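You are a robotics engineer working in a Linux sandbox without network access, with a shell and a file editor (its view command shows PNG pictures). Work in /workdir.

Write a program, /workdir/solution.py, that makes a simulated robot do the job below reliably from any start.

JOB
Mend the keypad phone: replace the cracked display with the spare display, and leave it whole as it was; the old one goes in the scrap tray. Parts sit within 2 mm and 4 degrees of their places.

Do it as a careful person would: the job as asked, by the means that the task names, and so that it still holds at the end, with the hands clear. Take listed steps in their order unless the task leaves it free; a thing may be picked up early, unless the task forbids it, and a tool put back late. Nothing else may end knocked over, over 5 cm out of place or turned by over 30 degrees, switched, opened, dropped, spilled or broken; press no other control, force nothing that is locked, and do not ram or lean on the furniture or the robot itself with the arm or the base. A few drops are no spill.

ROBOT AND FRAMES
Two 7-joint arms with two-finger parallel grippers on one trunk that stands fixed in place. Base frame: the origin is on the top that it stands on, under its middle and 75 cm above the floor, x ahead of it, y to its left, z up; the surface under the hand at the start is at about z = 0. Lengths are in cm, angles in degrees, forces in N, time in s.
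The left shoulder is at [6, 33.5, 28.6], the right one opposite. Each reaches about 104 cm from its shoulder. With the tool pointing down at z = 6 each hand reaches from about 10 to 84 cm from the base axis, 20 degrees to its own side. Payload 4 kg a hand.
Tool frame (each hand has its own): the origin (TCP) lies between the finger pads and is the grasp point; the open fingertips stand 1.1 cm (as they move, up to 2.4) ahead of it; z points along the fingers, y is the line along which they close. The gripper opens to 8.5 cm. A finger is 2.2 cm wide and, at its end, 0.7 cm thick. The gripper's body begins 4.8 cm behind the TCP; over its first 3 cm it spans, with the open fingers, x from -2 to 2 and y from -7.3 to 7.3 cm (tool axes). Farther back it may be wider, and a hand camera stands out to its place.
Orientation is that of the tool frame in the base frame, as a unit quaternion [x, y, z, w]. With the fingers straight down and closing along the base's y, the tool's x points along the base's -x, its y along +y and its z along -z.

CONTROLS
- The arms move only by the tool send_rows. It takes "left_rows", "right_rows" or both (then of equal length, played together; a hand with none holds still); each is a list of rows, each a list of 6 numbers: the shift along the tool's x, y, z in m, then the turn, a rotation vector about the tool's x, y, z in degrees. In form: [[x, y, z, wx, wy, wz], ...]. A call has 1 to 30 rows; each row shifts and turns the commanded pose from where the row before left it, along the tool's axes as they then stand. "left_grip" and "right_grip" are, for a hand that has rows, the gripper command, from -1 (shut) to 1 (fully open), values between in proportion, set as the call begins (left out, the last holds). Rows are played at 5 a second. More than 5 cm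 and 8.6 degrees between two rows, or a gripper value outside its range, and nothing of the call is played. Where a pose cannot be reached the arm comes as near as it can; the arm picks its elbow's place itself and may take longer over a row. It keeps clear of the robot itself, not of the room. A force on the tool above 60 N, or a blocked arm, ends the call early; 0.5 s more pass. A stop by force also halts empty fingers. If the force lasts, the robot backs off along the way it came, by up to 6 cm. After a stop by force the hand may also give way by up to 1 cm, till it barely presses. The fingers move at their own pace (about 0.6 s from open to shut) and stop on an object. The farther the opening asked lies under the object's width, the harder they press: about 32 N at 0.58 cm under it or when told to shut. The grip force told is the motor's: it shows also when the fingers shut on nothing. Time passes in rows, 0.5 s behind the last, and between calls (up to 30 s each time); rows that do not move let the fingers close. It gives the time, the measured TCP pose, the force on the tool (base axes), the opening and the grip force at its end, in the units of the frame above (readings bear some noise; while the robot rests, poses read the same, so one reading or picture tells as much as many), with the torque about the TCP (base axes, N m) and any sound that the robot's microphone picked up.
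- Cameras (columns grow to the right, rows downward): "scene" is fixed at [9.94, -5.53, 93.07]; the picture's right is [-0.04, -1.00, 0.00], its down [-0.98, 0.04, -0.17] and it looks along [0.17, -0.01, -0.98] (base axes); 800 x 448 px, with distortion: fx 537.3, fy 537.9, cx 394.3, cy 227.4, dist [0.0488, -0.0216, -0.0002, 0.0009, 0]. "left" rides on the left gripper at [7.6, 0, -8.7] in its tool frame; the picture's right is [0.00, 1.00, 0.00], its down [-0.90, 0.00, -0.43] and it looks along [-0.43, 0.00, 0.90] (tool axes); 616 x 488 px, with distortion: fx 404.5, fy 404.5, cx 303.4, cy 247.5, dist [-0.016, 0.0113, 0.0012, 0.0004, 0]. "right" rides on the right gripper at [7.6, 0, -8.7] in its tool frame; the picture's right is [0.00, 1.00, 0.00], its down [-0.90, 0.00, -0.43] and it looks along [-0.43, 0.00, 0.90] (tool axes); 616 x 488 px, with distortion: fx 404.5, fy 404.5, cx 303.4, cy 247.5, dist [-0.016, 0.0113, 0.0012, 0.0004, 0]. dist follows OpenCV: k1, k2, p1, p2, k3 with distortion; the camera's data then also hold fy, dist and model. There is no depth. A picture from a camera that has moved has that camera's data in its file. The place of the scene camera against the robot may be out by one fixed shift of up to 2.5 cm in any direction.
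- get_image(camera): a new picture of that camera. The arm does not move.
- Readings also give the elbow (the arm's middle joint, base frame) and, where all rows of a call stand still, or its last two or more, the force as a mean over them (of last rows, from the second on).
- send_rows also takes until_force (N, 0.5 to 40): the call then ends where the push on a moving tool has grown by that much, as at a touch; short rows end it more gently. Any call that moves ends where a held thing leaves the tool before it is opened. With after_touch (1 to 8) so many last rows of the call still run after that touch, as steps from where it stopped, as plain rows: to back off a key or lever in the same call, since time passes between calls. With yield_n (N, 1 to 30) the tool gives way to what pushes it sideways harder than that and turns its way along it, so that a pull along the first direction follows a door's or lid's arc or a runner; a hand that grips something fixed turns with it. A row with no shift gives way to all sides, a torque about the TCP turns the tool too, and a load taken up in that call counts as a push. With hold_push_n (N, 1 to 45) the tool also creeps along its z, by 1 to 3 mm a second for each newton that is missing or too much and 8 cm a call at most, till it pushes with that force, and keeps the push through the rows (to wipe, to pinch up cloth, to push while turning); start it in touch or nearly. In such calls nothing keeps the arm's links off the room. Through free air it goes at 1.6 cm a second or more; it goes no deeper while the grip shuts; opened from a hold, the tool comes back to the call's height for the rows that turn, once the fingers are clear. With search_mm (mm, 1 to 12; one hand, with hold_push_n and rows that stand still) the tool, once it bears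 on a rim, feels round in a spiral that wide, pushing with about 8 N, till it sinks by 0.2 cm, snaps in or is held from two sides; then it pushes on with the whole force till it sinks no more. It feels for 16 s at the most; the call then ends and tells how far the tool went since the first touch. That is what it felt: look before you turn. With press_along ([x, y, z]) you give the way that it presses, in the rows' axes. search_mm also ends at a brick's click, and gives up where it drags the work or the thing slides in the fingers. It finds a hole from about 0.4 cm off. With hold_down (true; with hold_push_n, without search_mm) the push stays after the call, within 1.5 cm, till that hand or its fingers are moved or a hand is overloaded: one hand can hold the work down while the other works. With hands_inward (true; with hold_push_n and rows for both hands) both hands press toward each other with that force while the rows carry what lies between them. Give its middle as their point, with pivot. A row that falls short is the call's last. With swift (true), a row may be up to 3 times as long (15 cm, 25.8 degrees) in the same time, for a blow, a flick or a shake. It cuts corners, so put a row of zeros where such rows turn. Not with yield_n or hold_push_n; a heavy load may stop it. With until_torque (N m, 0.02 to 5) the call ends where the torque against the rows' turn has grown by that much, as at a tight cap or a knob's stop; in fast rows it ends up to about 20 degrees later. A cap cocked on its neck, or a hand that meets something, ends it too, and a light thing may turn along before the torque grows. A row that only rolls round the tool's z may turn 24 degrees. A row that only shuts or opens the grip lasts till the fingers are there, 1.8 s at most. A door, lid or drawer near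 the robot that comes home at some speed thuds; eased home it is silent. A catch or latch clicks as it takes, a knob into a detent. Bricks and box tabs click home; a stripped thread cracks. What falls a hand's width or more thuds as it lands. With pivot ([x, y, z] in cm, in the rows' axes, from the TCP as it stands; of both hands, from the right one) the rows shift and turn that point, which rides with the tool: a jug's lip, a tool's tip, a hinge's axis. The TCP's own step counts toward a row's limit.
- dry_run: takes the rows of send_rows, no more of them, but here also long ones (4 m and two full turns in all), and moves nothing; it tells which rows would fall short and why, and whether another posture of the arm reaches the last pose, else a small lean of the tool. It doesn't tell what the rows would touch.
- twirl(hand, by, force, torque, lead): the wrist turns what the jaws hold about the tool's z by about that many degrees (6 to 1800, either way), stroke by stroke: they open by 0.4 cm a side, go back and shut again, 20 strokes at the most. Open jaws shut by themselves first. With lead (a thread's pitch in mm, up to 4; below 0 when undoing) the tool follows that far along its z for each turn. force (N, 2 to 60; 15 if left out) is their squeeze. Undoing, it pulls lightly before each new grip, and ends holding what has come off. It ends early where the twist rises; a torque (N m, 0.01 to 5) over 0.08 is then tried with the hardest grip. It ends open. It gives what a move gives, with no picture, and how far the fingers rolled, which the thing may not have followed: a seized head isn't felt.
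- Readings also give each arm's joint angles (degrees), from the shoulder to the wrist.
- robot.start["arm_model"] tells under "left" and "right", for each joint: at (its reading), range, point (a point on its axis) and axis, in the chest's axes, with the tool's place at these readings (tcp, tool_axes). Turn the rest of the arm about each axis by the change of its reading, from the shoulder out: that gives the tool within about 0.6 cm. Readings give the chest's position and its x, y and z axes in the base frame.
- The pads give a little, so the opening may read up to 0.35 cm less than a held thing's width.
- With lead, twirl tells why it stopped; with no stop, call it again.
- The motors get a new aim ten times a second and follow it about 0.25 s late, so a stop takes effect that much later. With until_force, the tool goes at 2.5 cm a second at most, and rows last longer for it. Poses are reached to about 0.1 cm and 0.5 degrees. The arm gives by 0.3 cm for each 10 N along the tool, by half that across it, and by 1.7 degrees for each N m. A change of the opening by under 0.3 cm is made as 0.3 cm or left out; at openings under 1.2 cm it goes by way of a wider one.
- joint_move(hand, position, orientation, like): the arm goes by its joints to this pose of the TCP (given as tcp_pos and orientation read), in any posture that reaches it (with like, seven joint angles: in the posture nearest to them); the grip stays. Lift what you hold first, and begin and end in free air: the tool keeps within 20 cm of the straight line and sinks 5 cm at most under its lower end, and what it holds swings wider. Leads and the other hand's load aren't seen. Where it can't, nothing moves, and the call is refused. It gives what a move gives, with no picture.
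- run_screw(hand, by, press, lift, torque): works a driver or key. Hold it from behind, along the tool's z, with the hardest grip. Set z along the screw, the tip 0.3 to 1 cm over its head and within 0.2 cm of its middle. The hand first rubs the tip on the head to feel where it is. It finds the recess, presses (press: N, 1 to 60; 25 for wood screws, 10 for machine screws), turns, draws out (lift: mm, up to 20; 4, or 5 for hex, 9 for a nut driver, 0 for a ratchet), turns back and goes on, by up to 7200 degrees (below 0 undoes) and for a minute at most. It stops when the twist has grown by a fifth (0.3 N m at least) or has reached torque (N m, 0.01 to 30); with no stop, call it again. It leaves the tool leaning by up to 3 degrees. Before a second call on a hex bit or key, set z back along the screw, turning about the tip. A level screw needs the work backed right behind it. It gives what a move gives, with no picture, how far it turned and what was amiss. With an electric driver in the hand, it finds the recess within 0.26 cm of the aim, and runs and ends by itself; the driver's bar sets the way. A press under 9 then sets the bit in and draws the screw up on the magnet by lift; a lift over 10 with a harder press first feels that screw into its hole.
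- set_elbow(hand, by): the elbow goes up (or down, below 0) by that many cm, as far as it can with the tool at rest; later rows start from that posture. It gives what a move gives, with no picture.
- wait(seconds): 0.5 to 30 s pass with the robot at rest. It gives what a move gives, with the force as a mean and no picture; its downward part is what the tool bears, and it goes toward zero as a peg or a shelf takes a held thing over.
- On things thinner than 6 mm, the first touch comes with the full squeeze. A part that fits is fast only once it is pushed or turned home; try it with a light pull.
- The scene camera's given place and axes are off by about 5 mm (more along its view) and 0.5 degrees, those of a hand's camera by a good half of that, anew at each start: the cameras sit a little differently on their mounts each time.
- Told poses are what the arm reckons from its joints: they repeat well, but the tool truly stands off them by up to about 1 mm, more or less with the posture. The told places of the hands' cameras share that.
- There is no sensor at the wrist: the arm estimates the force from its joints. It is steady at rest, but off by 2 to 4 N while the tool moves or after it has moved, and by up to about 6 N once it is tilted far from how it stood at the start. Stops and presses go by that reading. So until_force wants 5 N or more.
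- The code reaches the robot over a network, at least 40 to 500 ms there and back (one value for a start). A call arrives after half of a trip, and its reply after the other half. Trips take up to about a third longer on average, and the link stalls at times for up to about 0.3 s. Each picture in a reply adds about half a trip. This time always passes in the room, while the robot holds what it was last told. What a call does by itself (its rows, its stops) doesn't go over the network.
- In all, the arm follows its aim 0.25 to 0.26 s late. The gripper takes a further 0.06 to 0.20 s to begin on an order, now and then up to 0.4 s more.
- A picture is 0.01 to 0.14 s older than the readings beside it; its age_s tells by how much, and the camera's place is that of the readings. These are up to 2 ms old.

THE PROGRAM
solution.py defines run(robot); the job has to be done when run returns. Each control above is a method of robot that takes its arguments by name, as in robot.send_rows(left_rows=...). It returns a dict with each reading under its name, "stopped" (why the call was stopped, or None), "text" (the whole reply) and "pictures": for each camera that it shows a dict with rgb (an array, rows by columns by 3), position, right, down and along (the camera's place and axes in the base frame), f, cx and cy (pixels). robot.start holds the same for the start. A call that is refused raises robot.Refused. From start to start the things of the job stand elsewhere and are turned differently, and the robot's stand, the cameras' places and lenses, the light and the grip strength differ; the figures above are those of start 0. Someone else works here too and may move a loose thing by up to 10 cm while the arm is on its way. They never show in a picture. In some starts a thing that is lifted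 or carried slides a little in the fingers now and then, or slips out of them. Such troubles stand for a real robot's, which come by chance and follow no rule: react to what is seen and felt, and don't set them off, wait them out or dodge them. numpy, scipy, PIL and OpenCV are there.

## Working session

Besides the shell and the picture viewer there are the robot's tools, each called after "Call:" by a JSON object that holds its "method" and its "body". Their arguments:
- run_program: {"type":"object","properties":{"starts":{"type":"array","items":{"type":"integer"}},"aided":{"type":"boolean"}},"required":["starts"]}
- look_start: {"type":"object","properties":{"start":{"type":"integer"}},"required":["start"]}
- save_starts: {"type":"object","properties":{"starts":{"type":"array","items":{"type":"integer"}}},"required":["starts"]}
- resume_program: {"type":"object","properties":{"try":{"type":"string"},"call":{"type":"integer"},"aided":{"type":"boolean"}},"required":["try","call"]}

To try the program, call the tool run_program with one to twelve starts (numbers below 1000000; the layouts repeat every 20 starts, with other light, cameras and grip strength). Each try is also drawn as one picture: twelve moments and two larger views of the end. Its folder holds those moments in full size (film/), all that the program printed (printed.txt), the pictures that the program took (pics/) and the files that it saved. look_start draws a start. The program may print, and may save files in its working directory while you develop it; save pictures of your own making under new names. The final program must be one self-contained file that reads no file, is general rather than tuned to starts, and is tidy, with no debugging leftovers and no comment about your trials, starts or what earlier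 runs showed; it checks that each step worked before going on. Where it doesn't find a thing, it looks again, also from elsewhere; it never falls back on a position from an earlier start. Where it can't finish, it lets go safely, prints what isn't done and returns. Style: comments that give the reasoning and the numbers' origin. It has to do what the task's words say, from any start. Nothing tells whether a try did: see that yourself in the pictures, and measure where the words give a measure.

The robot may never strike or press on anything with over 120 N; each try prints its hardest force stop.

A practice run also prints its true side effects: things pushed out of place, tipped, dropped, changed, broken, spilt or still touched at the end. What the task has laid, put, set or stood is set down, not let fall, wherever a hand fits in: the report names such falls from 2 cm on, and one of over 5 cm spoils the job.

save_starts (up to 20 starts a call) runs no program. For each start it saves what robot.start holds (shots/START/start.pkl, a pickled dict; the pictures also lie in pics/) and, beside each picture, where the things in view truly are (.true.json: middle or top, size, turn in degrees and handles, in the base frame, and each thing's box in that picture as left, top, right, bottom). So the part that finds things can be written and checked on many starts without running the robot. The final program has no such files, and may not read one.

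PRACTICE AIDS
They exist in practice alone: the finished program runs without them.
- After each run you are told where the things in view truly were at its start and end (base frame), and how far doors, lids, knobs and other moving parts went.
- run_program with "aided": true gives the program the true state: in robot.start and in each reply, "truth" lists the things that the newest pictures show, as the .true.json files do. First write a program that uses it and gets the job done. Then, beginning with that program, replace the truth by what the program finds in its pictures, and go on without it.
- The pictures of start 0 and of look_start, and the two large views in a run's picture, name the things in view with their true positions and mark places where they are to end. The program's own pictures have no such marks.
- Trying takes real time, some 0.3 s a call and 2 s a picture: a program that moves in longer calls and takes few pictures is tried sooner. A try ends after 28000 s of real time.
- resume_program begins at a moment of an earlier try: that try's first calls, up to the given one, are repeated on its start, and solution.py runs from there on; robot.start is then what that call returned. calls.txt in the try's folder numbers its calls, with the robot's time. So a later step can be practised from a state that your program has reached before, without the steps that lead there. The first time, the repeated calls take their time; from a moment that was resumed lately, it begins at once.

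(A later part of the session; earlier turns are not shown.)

```bash
cd /workdir; ls; wc -l src/* dev/dbg.py; cat dev/build.sh; cat src/a_head.py src/b_models.py src/c_things.py
```

```text
__pycache__
dev
pics
runs
shots
solution.py
src
start0
   61 src/a_head.py
   69 src/b_models.py
  111 src/c_things.py
  241 src/d_view.py
  138 src/e_hand.py
  362 src/f_job.py
   42 dev/dbg.py
 1024 total
#!/bin/bash
cd /workdir
if [ "$1" = final ]; then cat src/[a-z]_*.py | grep -v '#D$' > solution.py; else cat src/[a-z]_*.py dev/dbg.py $1 > solution.py; fi
python3 -m py_compile solution.py && wc -l solution.py
"""Mend the keypad phone: swap its cracked display for the spare one.

The phone is a stack: display, bezel (snaps on; its tongue lies under the
keypad), keypad, cover (snaps on).  The parts come off from the top and wait on
the parts mat, the cracked display goes into the scrap tray, and the stack is
built up again on the spare.

The seats leave only about 0.6 mm of play, far less than the cameras' errors.  So
every part has a drawn model that is fitted to the hand camera's picture, and a
part is steered onto its seat by where it and the phone lie in the same picture.

Lengths are in cm, angles in degrees, forces in N; a pose is a 4 x 4 matrix.
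"""
import cv2
import numpy as np
from scipy.spatial.transform import Rotation


# ------------------------------------------------------------------ poses

def shift(x=0.0, y=0.0, z=0.0):
    pose = np.eye(4)
    pose[:3, 3] = x, y, z
    return pose


def turn(x=0.0, y=0.0, z=0.0):
    """A turn about the origin, given as a rotation vector."""
    pose = np.eye(4)
    pose[:3, :3] = Rotation.from_rotvec([x, y, z], degrees=True).as_matrix()
    return pose


def inverse(pose):
    return np.linalg.inv(pose)


def carry(pose, points):
    return np.asarray(points, float) @ pose[:3, :3].T + pose[:3, 3]


def angles(pose):
    return Rotation.from_matrix(pose[:3, :3]).as_rotvec(degrees=True)


def yaw_of(pose):
    return np.degrees(np.arctan2(-pose[0, 1], pose[1, 1]))


def tilt_of(pose):
    return np.degrees(np.arccos(np.clip(abs(pose[2, 2]), 0, 1)))


def levelled(pose):
    return shift(*pose[:3, 3]) @ turn(z=yaw_of(pose))


def ramp(value, low, high):
    return np.clip((value - low) / (high - low), 0, 1)


# ------------------------------------------------------------------ what things look like

HUES = {"red": 2, "orange": 26, "yellow": 46, "green": 143}
COLOURS = list(HUES) + ["light", "dark", "any"]


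def colour_shares(rgb):
    """How well each pixel fits each of COLOURS, from 0 to 1; the bare table is rgb (1, 1, 1)."""
    hsv = cv2.cvtColor(np.maximum(rgb, 1e-3).astype(np.float32), cv2.COLOR_RGB2HSV)
    hue, saturation, value = np.moveaxis(hsv, -1, 0)
    vivid = ramp(saturation, 0.25, 0.45) * ramp(value, 0.12, 0.25)
    shares = [vivid * np.exp(-(((hue - own + 180) % 360 - 180) / (40 if name == "green" else 14)) ** 2)
              for name, own in HUES.items()]
    bright = ramp(value, 0.35, 0.6)
    return np.stack(shares + [(1 - vivid) * bright, (1 - vivid) * (1 - bright), np.ones_like(hue)])


class Model:
    """A thing's looks in its own frame (x along it, z = 0 on its top): edges, spots and patches of colour."""

    def __init__(self, length, width, height, slack=1.5):
        self.length, self.width, self.height = length, width, height
        self.slack = slack                  # px by which a true edge may miss the drawn one
        self.edges = np.zeros((0, 12))      # place, along, outward, wall's depth, inner and outer colour
        self.spots = np.zeros((0, 6))       # place, half length and width of its window, colour channel
        self.patches = np.zeros((0, 4))     # place, colour
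        self.solids = [(-length / 2, length / 2, -width / 2, width / 2)]    # what hides the things under it

    def edge(self, start, end, outward, inner, outer="any", wall=0.0):
        """A straight edge.  Where the wall under it faces the camera, the wall's foot is the outline."""
        start, end = np.array(start, float), np.array(end, float)
        length = np.linalg.norm(end - start)
        count = int(np.clip(length / 0.2, 2, 24))
        rows = [[*(start + (end - start) * (i + 0.5) / count), *((end - start) / length), *outward,
                 wall, COLOURS.index(inner), COLOURS.index(outer)] for i in range(count)]
        self.edges = np.vstack([self.edges, rows])

    def box(self, near, far, half, z, inner, outer="any", wall=0.0, corner=0.2, hole=False, sides="nfrl"):
        """The near, far, right and left edge of a rectangle or a hole, without its corners."""
        out = -1 if hole else 1
        for side, x, way in (("n", near, -out), ("f", far, out)):
            if side in sides:
                self.edge((x, corner - half, z), (x, half - corner, z), (way, 0, 0), inner, outer, wall)
        for side, y, way in (("r", -half, -out), ("l", half, out)):
            if side in sides:
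                self.edge((near + corner, y, z), (far - corner, y, z), (0, way, 0), inner, outer, wall)

    def spot(self, place, half_length, half_width, channel):
        self.spots = np.vstack([self.spots, [*place, half_length, half_width, channel]])

    def patch(self, xs, ys, colour, z=0.0):
        self.patches = np.vstack([self.patches, [[x, y, z, COLOURS.index(colour)] for x in xs for y in ys]])

    def add(self, other, pose):
        """Take in another model that lies level at a pose in this one's frame."""
        for kind in ("edges", "spots", "patches"):
            rows = getattr(other, kind).copy()
            rows[:, :3] = carry(pose, rows[:, :3])
            setattr(self, kind, np.vstack([getattr(self, kind), rows]))
        return self

    def corners(self):
        return block((-self.length / 2, self.length / 2), (-self.width / 2, self.width / 2), (-self.height, 0))


def block(xs, ys, zs):
    return np.array([[x, y, z] for x in xs for y in ys for z in zs], float)


# The figures below were measured on hand camera pictures of each part from several sides.  A
# part's x points from the keypad end of the phone (near) to its display end (far).

def draw_cover():
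    cover = Model(11.6, 5.0, 0.8)
    cover.box(-5.80, 5.80, 2.484, -0.07, "red", wall=0.8, corner=0.8)
    cover.box(-4.948, -0.327, 1.939, 0.0, "red", hole=True)             # window for the keys
    cover.box(0.791, 4.808, 1.959, 0.0, "red", wall=0.17, hole=True)    # window with the glass
    cover.patch((-5.35, 0.0, 0.5, 5.1), (-1.5, -0.9, 0.9, 1.5), "red")
    cover.patch((-4, -2, 2, 4), (-2.2, 2.2), "red")
    cover.solids = [(-5.8, -4.9, -2.5, 2.5), (-0.3, 0.8, -2.5, 2.5), (4.8, 5.8, -2.5, 2.5),
                    (-5.8, 5.8, -2.5, -2.0), (-5.8, 5.8, 2.0, 2.5)]
    return cover


def draw_keypad():
    keypad = Model(5.3, 4.2, 0.72)
    signs = [[(-1.848, -1.275), (-1.847, 0.009), (-1.744, 1.292)],      # centroid of each key's white sign
             [(-0.917, -1.278), (-0.922, 0.008), (-0.869, 1.286)],
             [(0.001, -1.269), (0.012, 0.005), (-0.005, 1.274)],
             [(0.928, -1.291), (0.922, 0.001), (0.901, 1.290)],
             [(1.884, -1.270), (1.860, 0.025), (1.882, 1.285)]]
    for row in range(-2, 3):
        for column in range(-1, 2):
            x, y = 0.9 * row, 1.3 * column
            colour = ("red", "dark", "green")[column + 1] if row == 2 else "dark"
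            keypad.spot((*signs[row + 2][column + 1], 0.0), 0.33, 0.42, 2)
            keypad.patch([x], [y - 0.42, y + 0.42], colour)
            if abs(row) == 2:
                end = 2.267 * row / 2
                keypad.edge((end, y - 0.42, -0.06), (end, y + 0.42, -0.06), (row / 2, 0, 0), colour, "light", 0.21)
            if column:
                side = 1.875 * column
                keypad.edge((x - 0.22, side, -0.06), (x + 0.22, side, -0.06), (0, column, 0), colour, "light", 0.21)
    for colour, y in (("red", -1.3), ("green", 1.3)):                   # these tell which way round it lies
        keypad.patch((1.6, 2.1), (y - 0.42, y + 0.42), colour)
    keypad.patch((-2.47, 2.55), (-1.6, -0.8, 0, 0.8, 1.6), "light", z=-0.38)        # its white base
    keypad.patch((-1.35, -0.45, 0.45, 1.35), (-2.02, 2.02), "light", z=-0.38)
    return keypad


def draw_bezel():
    bezel = Model(5.05, 4.3, 0.44)
    bezel.box(-2.524, 2.524, 2.173, 0.0, "light", sides="frl")          # its bright walls mirror what is near
    bezel.box(-1.742, 1.984, 1.589, 0.0, "light", hole=True)
    bezel.edge((-3.03, -0.95, -0.4), (-3.03, 0.95, -0.4), (-1, 0, 0), "light")      # the tongue
    bezel.patch((-2.8, -2.3, -1.95, 2.25), (-0.8, 0, 0.8), "light")
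    bezel.patch((-1.5, 0, 1.5), (-1.88, 1.88), "light")
    bezel.solids = [(-3.05, 2.55, -2.2, 2.2)]
    return bezel


def draw_display():
    """Its outline is left out: in the phone the seat's white rim runs right beside it."""
    display = Model(4.4, 3.6, 0.39)
    display.box(-1.784, 2.080, 1.638, 0.0, "dark", "light")             # the screen
    display.box(-2.137, -1.889, 0.9, 0.0, "orange", "light", corner=0.1, sides="nf")    # the tab
    display.patch((-1.2, 0, 1.5), (-1.1, 0.3, 1.1), "dark")
    display.patch([-2.01], (-0.6, -0.3, 0, 0.3, 0.6), "orange")
    display.patch([-2.0], (-1.5, -1.2, 1.2, 1.5), "light")
    return display


def draw_board(pads):
    """The phone's green board; its frame is the phone's.  Without pads: only what shows beside a keypad."""
    board = Model(11.9, 5.0, 0.95)
    board.box(-5.591, 5.591, 2.25, -0.107, "green", "dark", corner=0.4, sides="n")
    board.box(-5.346, 5.346, 2.2, 0.066, "light", "green", wall=0.066, corner=0.3, sides="n")
    if pads:
        board.box(-5.263, -0.4, 2.129, 0.066, "light", "green", wall=0.066, corner=0.3, hole=True, sides="nrl")
        for x in -2.822 + 0.9 * np.arange(-2, 3):
            for y in (-1.3, 0, 1.3):
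                board.spot((x, y, 0.0), 0.42, 0.42, 0)
                board.patch([x], [y], "yellow")
            board.patch([x], (-0.65, 0.65), "green")
    return board


def draw_mat():
    mat = Model(20.0, 18.0, 0.3, slack=3)
    mat.box(-10, 10, 9, 0.0, "orange", wall=0.2, corner=1.0)
    for x in RIBS:                                                      # these tell which way round it lies
        mat.box(x - 0.4, x + 0.4, 8, RIB_HEIGHT, "orange", "orange", corner=0.5, sides="nf")
    mat.patch((-9, -2, 9), (-8, -4, 0, 4, 8), "orange")
    return mat


def draw_tray():
    tray = Model(11.0, 10.0, 2.2, slack=5)
    tray.box(-5.5, 5.5, 5.0, 0.0, "yellow", wall=2.1, corner=1.0)
    tray.patch((-3.5, 0, 3.5), (-3, 0, 3), "yellow", z=-1.8)
    return tray


def draw_fingers():
    """The outline of the fully open pads in the tool frame: 2.2 wide, tips 1.1 ahead of the TCP."""
    fingers = Model(2.2, 8.5, 3.73)
    for side in (-1, 1):
        y = 4.25 * side
        fingers.edge((0.6, y, 1.1), (-0.6, y, 1.1), (0, 0, 1), "dark")
        fingers.edge((-1.1, y, 0.5), (-1.1, y, -2.5), (-1, 0, 0), "dark")
        fingers.edge((0.951, y + 0.05 * side, 0.951), (0.951, y + 0.66 * side, 0.951), (1, 0, 1), "dark")
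        fingers.edge((-1.1, y + 0.03 * side, -2.632), (-1.1, y + 0.3 * side, -2.632), (-1, 0, -1), "dark")
    return fingers


RIBS, RIB_HEIGHT = (0.5, 3.2, 5.9), 0.75
COVER, KEYPAD, BEZEL, DISPLAY = draw_cover(), draw_keypad(), draw_bezel(), draw_display()
MAT, TRAY, FINGERS = draw_mat(), draw_tray(), draw_fingers()
```

```bash
cd /workdir; cat src/d_view.py src/e_hand.py
```

```text
# ------------------------------------------------------------------ finding things in a picture

class View:
    """One picture with its camera's pose, and which of its pixels are not hidden."""

    def __init__(self, picture, camera=None):
        if camera is None:
            camera = shift(*picture["position"])
            axes = np.column_stack([picture["right"], picture["down"], picture["along"]])
            camera[:3, :3] = Rotation.from_matrix(axes).as_matrix()
        self.picture, self.camera = picture, camera
        rgb = cv2.GaussianBlur(picture["rgb"].astype(np.float32), (0, 0), 0.6)
        # The grey table gives the camera's brightness and colour cast.
        value = rgb.max(axis=2)
        grey = (rgb.min(axis=2) > 0.72 * value) & (value > 0.5 * np.percentile(value, 95))
        self.rgb = rgb / np.median(rgb[grey], axis=0)
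        self.free = np.ones(value.shape, np.float32)

    def project(self, points):
        local = carry(inverse(self.camera), points)
        depth = np.maximum(local[..., 2], 0.5)
        x, y = np.clip(local[..., 0] / depth, -2, 2), np.clip(local[..., 1] / depth, -2, 2)
        k1, k2, p1, p2, k3 = self.picture["dist"]
        r2 = np.minimum(x * x + y * y, 1.2)
        scale = 1 + r2 * (k1 + r2 * (k2 + r2 * k3))
        x, y = (x * scale + 2 * p1 * x * y + p2 * (r2 + 2 * x * x),
                y * scale + 2 * p2 * x * y + p1 * (r2 + 2 * y * y))
        return np.stack([self.picture["f"] * x + self.picture["cx"],
                         self.picture["fy"] * y + self.picture["cy"]], axis=-1)

    def hide(self, points):
        """Leave out the pixels behind a convex body, from now on."""
        cv2.fillConvexPoly(self.free, cv2.convexHull(self.project(points).round().astype(np.int32)), 0)

    def sample(self, pixels):
        """The colours at a 2-d array of pixels, and which of them can be seen."""
        pixels = pixels.astype(np.float32)
        return (cv2.remap(self.rgb, pixels, None, cv2.INTER_CUBIC, borderMode=cv2.BORDER_REPLICATE),
                cv2.remap(self.free, pixels, None, cv2.INTER_NEAREST) > 0.5)

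    def plan(self, frame, half_x, half_y, cell):
        """The plane z = 0 of a frame as seen from straight above; rows follow x, columns y."""
        xs, ys = (cell * np.arange(-round(half / cell), round(half / cell) + 1) for half in (half_x, half_y))
        grid = np.stack([*np.meshgrid(xs, ys, indexing="ij"), np.zeros((len(xs), len(ys)))], axis=-1)
        return self.sample(self.project(carry(frame, grid)))


def match_edges(view, model, pose, reach):
    """For each edge point in sight: its place, the way across it in the picture, where along
    that way the picture has such an edge (within reach, px), and how clear that edge is."""
    edges = model.edges
    eye = carry(inverse(pose), view.camera[:3, 3])
    places = edges[:, :3].copy()
    places[:, 2] -= edges[:, 9] * (np.sum((eye - places) * edges[:, 6:9], axis=1) > 0)
    pixels = view.project(carry(pose, places))
    along = view.project(carry(pose, places + 0.05 * edges[:, 3:6])) - pixels
    along /= np.linalg.norm(along, axis=1, keepdims=True) + 1e-9
    across = along[:, ::-1] * [1, -1]
    outward = view.project(carry(pose, places + 0.05 * edges[:, 6:9])) - pixels
    across *= np.sign(np.sum(across * outward, axis=1, keepdims=True))

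    steps = np.arange(-reach - 2.5, reach + 2.6, 0.5)
    line = pixels[:, None] + steps[:, None] * across[:, None]
    rgb, seen = view.sample(line)
    rgb = (rgb + sum(view.sample(line + 1.5 * way * along[:, None])[0] for way in (-1, 1))) / 3
    shares, rows = colour_shares(rgb), np.arange(len(edges))
    inner, outer = shares[edges[:, 10].astype(int), rows], shares[edges[:, 11].astype(int), rows]
    outer = np.where(edges[:, 11:] == COLOURS.index("any"), 1 - 0.6 * inner, outer)
    # An edge is a peak of the colour's slope, with the right colours 2 px to either side.
    slope = np.linalg.norm(rgb[:, 5:-3] - rgb[:, 3:-5], axis=2)
    contrast = slope / (rgb[:, 4:-4].mean(axis=2) + 0.2)
    clear = contrast / (contrast + 0.08) * (0.15 + 0.85 * inner[:, :-8]) * (0.15 + 0.85 * outer[:, 8:])
    before, here, after = slope[:, :-2], slope[:, 1:-1], slope[:, 2:]
    peak = (here > before) & (here >= after) & seen[:, 1:-9] & seen[:, 9:-1]
    clear = clear[:, 1:-1] * peak
    best = np.argmax(clear * np.exp(-0.5 * (steps[5:-5] / max(reach, 1)) ** 2), axis=1)
    before, here, after = before[rows, best], here[rows, best], after[rows, best]
    offset = steps[5:-5][best] + 0.25 * np.clip((after - before) / (2 * here - before - after + 1e-9), -1, 1)
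    middle = len(steps) // 2
    shown = seen[:, middle - 4] & seen[:, middle + 4]
    return (places[shown], across[shown], (np.sum(pixels * across, axis=1) + offset)[shown],
            clear[rows, best][shown])


def match_spots(view, model, pose):
    """The same for bright spots: each gives its centroid, as one match across and one along the picture."""
    spots = model.spots
    steps = np.linspace(-1, 1, 21)
    grid = np.stack([*np.meshgrid(steps, steps), np.zeros((21, 21))], axis=-1).reshape(-1, 3)
    window = spots[:, None, :3] + grid * np.c_[spots[:, 3:5], np.zeros(len(spots))][:, None]
    rgb, seen = view.sample(view.project(carry(pose, window)))
    value = rgb[np.arange(len(spots)), :, spots[:, 5].astype(int)]
    low, high = np.percentile(value, [15, 98], axis=1, keepdims=True)
    weight = ramp((value - low) / (high - low + 1e-6), 0.25, 0.75)
    centroid = np.sum(weight[..., None] * window, axis=1) / (weight.sum(axis=1, keepdims=True) + 1e-9)
    clear = ramp((high / (low + 0.05))[:, 0], 1.2, 1.7)
    shown = seen.all(axis=1)
    found = view.project(carry(pose, centroid[shown]))
    return (np.repeat(spots[shown, :3], 2, axis=0), np.tile(np.eye(2), (shown.sum(), 1)),
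            found.ravel(), np.repeat(clear[shown], 2))


class Fit:
    """A model's pose in a picture, with the shares of it that are in sight and that match."""

    NUDGES = [move(*(0.01 * axis)) for move in (shift, turn) for axis in np.eye(3)]
    SPOT_WORTH = 3.0    # a spot averages over about as many pixels as three edge points

    def __init__(self, view, model, guess, spread, reaches=(9, 6, 4, 3, 2)):
        """spread: how far the pose may be from the guess, along and about its own axes."""
        self.pose, self.sight, self.match = guess, 0.0, 0.0
        for reach in reaches:
            places, ways, found, clear = match_edges(view, model, self.pose, reach)
            worth = np.ones(len(found))
            if len(model.spots):
                spots = match_spots(view, model, self.pose)
                places, ways, found, clear = map(np.concatenate, zip((places, ways, found, clear), spots))
                worth = np.append(worth, np.full(len(spots[2]), self.SPOT_WORTH))
            if len(found) < 12:
                return

            def misses(pose):
                return np.sum(view.project(carry(pose, places)) * ways, axis=1) - found

            # Least squares that trust a match the less the farther it misses.
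            for slack in (reach / 1.5, reach / 3, reach / 4):
                miss = misses(self.pose)
                slopes = np.column_stack([(misses(self.pose @ nudge) - miss) / 0.01 for nudge in self.NUDGES])
                weight = worth * clear / (1 + (miss / slack) ** 2) ** 2
                strayed = inverse(guess) @ self.pose
                strayed, hold = np.append(strayed[:3, 3], angles(strayed)), 1 / np.square(spread)
                step = -np.linalg.solve(slopes.T @ (slopes * weight[:, None]) + np.diag(hold),
                                        slopes.T @ (weight * miss) + hold * strayed)
                self.pose = self.pose @ shift(*step[:3]) @ turn(*step[3:])
        self.sight = worth.sum() / (len(model.edges) + 2 * self.SPOT_WORTH * len(model.spots))
        # Lengthwise edges also match a pose that is off lengthwise, so the worse direction counts.
        hit = worth * ramp(clear, 0.03, 0.15) * ramp(abs(misses(self.pose)), model.slack, model.slack / 2)
        ends = view.project(carry(self.pose, [[0, 0, 0], [1, 0, 0]]))
        lengthwise = abs(ways @ (ends[1] - ends[0])) > 0.7 * np.linalg.norm(ends[1] - ends[0])
        self.match = min(hit[group].sum() / (worth[group].sum() + 1) for group in (lengthwise, ~lengthwise))
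        if len(model.patches):
            rgb, seen = view.sample(view.project(carry(self.pose, model.patches[:, :3]))[None])
            shares = colour_shares(rgb)[model.patches[:, 3].astype(int), 0, np.arange(len(model.patches))]
            self.match *= ramp((shares[seen[0]].sum() + 0.5) / (seen.sum() + 1), 0.1, 0.5)


def scan(view, model, guess, radius, swing, count):
    """The likeliest poses in the plane of a guess, within a radius and a swing in yaw of it."""
    size = np.hypot(model.length, model.width) / 2
    cell = max(0.1, radius / 150, size / 60)
    margin, span = int(1.3 * size / cell) + 3, int(radius / cell)
    half = (margin + span) * cell
    rgb, seen = view.plan(guess, half, half, cell / 2)
    rgb, seen = cv2.GaussianBlur(rgb, (0, 0), 0.9)[::2, ::2], seen[::2, ::2]
    shares = colour_shares(rgb)
    slope_x, slope_y = np.gradient(rgb, axis=(0, 1)) / (rgb.mean(axis=2, keepdims=True) + 0.2)
    layers = {}

    def layer(inner, outer=None, way=None):
        """How well each cell shows a colour, or an edge that faces one of 16 ways.  Hidden cells count a little."""
        if (inner, outer, way) not in layers:
            score = shares[inner]
            if way is not None:
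                x, y = np.cos(way * np.pi / 8), np.sin(way * np.pi / 8)
                contrast = np.maximum(np.linalg.norm(x * slope_x + y * slope_y, axis=2)
                                      - 0.7 * np.linalg.norm(y * slope_x - x * slope_y, axis=2), 0)
                beyond = 1 - 0.6 * score if COLOURS[outer] == "any" else shares[outer]
                aside = np.round([1.3 * x, 1.3 * y]).astype(int)
                score = (contrast / (contrast + 0.05) * (0.15 + 0.85 * np.roll(score, aside, (0, 1)))
                         * (0.15 + 0.85 * np.roll(beyond, -aside, (0, 1))))
                score = cv2.blur(cv2.dilate(score.astype(np.float32), np.ones((3, 3))), (3, 3))
            layers[inner, outer, way] = np.where(seen, score, 0.25).astype(np.float32)
        return layers[inner, outer, way]

    edges, patches = model.edges[::1 + len(model.edges) // 70], model.patches
    eye = carry(inverse(guess), view.camera[:3, 3])
    stride = np.degrees(2 * cell / size)
    best, best_yaw = np.zeros((2, 2 * span + 1, 2 * span + 1), np.float32)
    for yaw in stride * np.arange(-int(swing / stride), int(swing / stride) + 1):
        places = carry(turn(z=yaw), np.vstack([edges[:, :3], patches[:, :3]]))
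        places += (eye - places) * (places[:, 2:] / (places[:, 2:] - eye[2]))    # as seen on the plane
        cells = np.clip(np.round(places[:, :2] / cell).astype(int) + margin, 0, 2 * margin)
        ways = np.round((np.arctan2(edges[:, 7], edges[:, 6]) + np.radians(yaw)) * 8 / np.pi).astype(int) % 16
        keys = [*zip(*edges[:, 10:].astype(int).T, ways), *zip(patches[:, 3].astype(int))]
        total = np.zeros_like(best)
        for (row, column), key in zip(cells, keys):
            total += layer(*key)[row:row + len(best), column:column + len(best)]
        best_yaw[total > best] = yaw
        best = np.maximum(best, total)
    poses = []
    while len(poses) < count and best.max() > 0:
        row, column = np.unravel_index(best.argmax(), best.shape)
        poses.append(guess @ shift((row - span) * cell, (column - span) * cell) @ turn(z=best_yaw[row, column]))
        cv2.circle(best, (int(column), int(row)), int(0.3 * size / cell), 0, -1)
    return poses


GOOD_MATCH = 0.62   # a right pose matches 0.75 to 1, a wrong one about 0.5 or less
LEVEL = (1, 1, 0.3, 0.5, 0.5, 10)       # spreads for a thing that lies flat at about the guessed height
LOOSE = (1, 1, 1, 15, 15, 10)           # and for one that may lie anyhow


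def find(view, model, guess, radius, swing, spread=LOOSE, sight=0.45, rises=(0,), accept=None):
    """The model's pose near a guess (or that much higher), or None."""
    def fitted(seeds):
        fits = [Fit(view, model, seed, spread) for seed in seeds]
        return [fit for fit in fits if fit.sight > sight and (accept is None or accept(view, fit.pose))]

    def rank(fit):
        return fit.match + 0.2 * fit.sight

    count = 1 if radius < 1 else 3
    seeds = [scan(view, model, shift(z=rise) @ guess, radius, swing, count) for rise in rises]
    fits = sorted(fitted(sum(seeds, [])), key=rank, reverse=True)
    if spread is LOOSE and not (fits and fits[0].match > 0.75):
        # A thing that leans, or lies higher or lower than guessed, looks stretched in the guess's plane.
        planes = []
        for centre in [fit.pose for fit in fits[:1] if fit.match > 0.25] + [poses[0] for poses in seeds]:
            sightline = view.camera[:3, 3] - centre[:3, 3]
            planes += [centre @ turn(*lean) for lean in ((0, 15), (0, -15), (15, 0), (-15, 0))]
            planes += [shift(*(sightline * step)) @ centre for step in (-0.06, 0.06)]
        fits += fitted(scan(view, model, plane, 0.9, 10, 1)[0] for plane in planes)
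    fits.sort(key=rank, reverse=True)
    note("    find", [f"{f.match:.2f}/{f.sight:.2f}" for f in fits[:3]], view=view, model=model, fits=fits)  #D
    return fits[0].pose if fits and fits[0].match > GOOD_MATCH else None


def crack_share(view, pose):
    """The share of a display's screen that thin bright lines cover."""
    rgb, seen = view.plan(pose @ shift(0.15), 1.6, 1.3, 0.04)
    lines = cv2.morphologyEx(rgb.max(axis=2), cv2.MORPH_TOPHAT, np.ones((9, 9)))
    return np.sum((lines > 0.12) & seen) / (seen.sum() + 1)


def is_bare(view, pose, half_x, half_y):
    """Whether a rectangle is in sight and of one even colour; soft shadows don't count."""
    rgb, seen = view.plan(pose, half_x, half_y, 0.1)
    rgb = np.log(cv2.GaussianBlur(rgb, (0, 0), 1.5).clip(0) + 0.1)
    return seen.all() and np.linalg.norm(np.gradient(rgb, axis=(0, 1)), axis=0).max() < 0.04


# ------------------------------------------------------------------ the hand

class Trouble(Exception):
    """A step went wrong; another attempt may put it right."""


DOWN = turn(y=180)      # fingers straight down, closing along y, the camera on the robot's side
OPEN = 8.5
TOUCH = 6.0             # the arm's force reading is off by up to 4 N while it moves


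def tip_reach(width):
    """How far the fingertips stand ahead of the TCP at an opening (measured by touching the table)."""
    return np.interp(width, [0, 2, 3.6, 4.2, 5, 6, 7, OPEN], [2.44, 2.44, 2.32, 2.25, 2.11, 1.92, 1.66, 1.1])


def apart(a, b):
    """The distance and the angle between two poses."""
    between = inverse(a) @ b
    return np.linalg.norm(between[:3, 3]), np.linalg.norm(angles(between))


class Hand:
    def __init__(self, robot, side):
        self.robot, self.side = robot, side
        self.load = None        # the part that it holds
        self.hold = None        # and that part's pose in the tool frame
        self.heard = ""
        self.read(robot.start)
        self.mount = inverse(self.tool) @ View(robot.start["pictures"][side]).camera

    def read(self, reply):
        self.tool = shift(*reply[self.side + "_tcp_pos"])
        self.tool[:3, :3] = Rotation.from_quat(reply[self.side + "_orientation"]).as_matrix()
        self.width = reply[self.side + "_grip_width"]
        self.squeeze = reply[self.side + "_finger_force"]
        self.force = np.array(reply[self.side + "_ft_force"])
        self.stopped = reply["stopped"] or ""
        self.heard += " ".join(line for line in reply["text"].splitlines() if line.startswith("heard"))
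        if self.load and not self.grips(self.load):
            part, self.load = self.load, None
            part.pose, part.sure = self.tool @ self.hold, False
            raise Trouble(f"the {part.name} slipped out of the fingers")

    def grips(self, part):
        """Empty fingers close on to the opening asked, and stop pressing."""
        return self.squeeze > 5 and self.width > part.width - 0.4

    def send(self, rows, **options):
        try:
            self.read(self.robot.send_rows(**{self.side + "_rows": rows}, **options))
        except self.robot.Refused as refusal:
            raise Trouble(f"a move was refused: {refusal}")

    def rows(self, target, step):
        """A straight way from the measured pose to a target; a row may go 5 cm and 8.6 degrees."""
        way = inverse(self.tool) @ target
        distance, angle = apart(self.tool, target)
        count = max(1, int(np.ceil(distance / step)), int(np.ceil(angle / 8)))
        spin = angles(way) / count
        return [[*map(float, carry(turn(*(-i * spin)), way[:3, 3]) / count / 100), *map(float, spin)]
                for i in range(count)]

    def move(self, target, step=4.0, touch=None, width=None):
        """One go toward a target; with touch, it ends at that much added force.  Tells if it was stopped."""
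        options = {} if touch is None else {"until_force": touch}
        if width is not None:
            options[self.side + "_grip"] = 2 * width / OPEN - 1
        rows = self.rows(target, step)
        for first in range(0, len(rows), 30):
            self.send(rows[first:first + 30], **options)
            if self.stopped:
                note("    stopped:", self.stopped[-70:], self.tool[:3, 3], self.force) if "as much" not in self.stopped else 0  #D
                return True
        return False

    def go(self, target, step=4.0, within=0.3, width=None):
        """Move through free air and make sure of arriving."""
        for _ in range(4):
            stopped = self.move(target, step, width=width)
            distance, angle = apart(self.tool, target)
            if distance < within and angle < 2:
                return
            if stopped and "left the tool" not in self.stopped:
                break
        if distance > 0.4 or angle > 2:
            raise Trouble(f"the hand ended {distance:.1f} cm and {angle:.0f} degrees short of its aim")

    def set_width(self, width):
        self.send([[0.0] * 6], **{self.side + "_grip": 2 * width / OPEN - 1})

    def reaches(self, target):
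        try:
            return "every row" in self.robot.dry_run(**{self.side + "_rows": self.rows(target, 4.0)[:30]})["text"]
        except self.robot.Refused:
            return False

    def lifted(self, pose, floor, width=OPEN):
        """A tool pose, raised as far as needed for the fingertips and the load to be above a floor."""
        width = min(width, self.width)
        points = block((-1.1, 1.1), (-width / 2 - 0.7, width / 2 + 0.7), [tip_reach(width)])
        if self.load:
            points = np.vstack([points, carry(self.hold, self.load.model.corners())])
        return shift(z=max(0.0, floor - carry(pose, points)[:, 2].min())) @ pose

    def rise(self, floor, width=OPEN, step=4.0):
        above = self.lifted(self.tool, floor, width)
        if apart(self.tool, above)[0] > 0.15:
            self.go(above, step)

    def travel(self, target, floor, width=None):
        """Up, then across to a target (or to above it), keeping over a floor; the opening changes on the way."""
        narrowest = OPEN if width is None else width
        self.rise(floor, narrowest)
        self.go(self.lifted(target, floor, narrowest), width=width)

    def look(self):
        picture = self.robot.get_image(camera=self.side)["pictures"][self.side]
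        view = View(picture, self.tool @ self.mount)
        tip, half = tip_reach(self.width), self.width / 2
        for side in (-1, 1):        # the pads, and the links behind them
            view.hide(carry(self.tool, block((-1.13, 1.13), side * (half + np.array([0, 0.8])), (tip, tip - 3.8))))
            view.hide(carry(self.tool, np.vstack([
                block((-0.8, 0.8), side * (half + np.array([0.3, 1.6])), [tip - 1]),
                block((-1.7, 1.1), side * (half + np.array([0.3, 3.2])), [tip - 6])])))
        note(view=view, hand=self)  #D
        return view

    def calibrate(self):
        """The camera sits up to 7 mm off its told place.  Its picture of the open fingers tells how."""
        view = View(self.look().picture, self.tool @ self.mount)
        fit = Fit(view, FINGERS, self.tool, (0.5, 0.5, 0.5, 0.1, 0.1, 0.1), (24, 16, 10, 6, 4, 3, 2))
        note("  calibrate", show(inverse(self.tool) @ fit.pose), round(fit.match, 2))  #D
        if fit.match > 0.75:
            self.mount = inverse(fit.pose) @ view.camera
        return fit.match > 0.75
```

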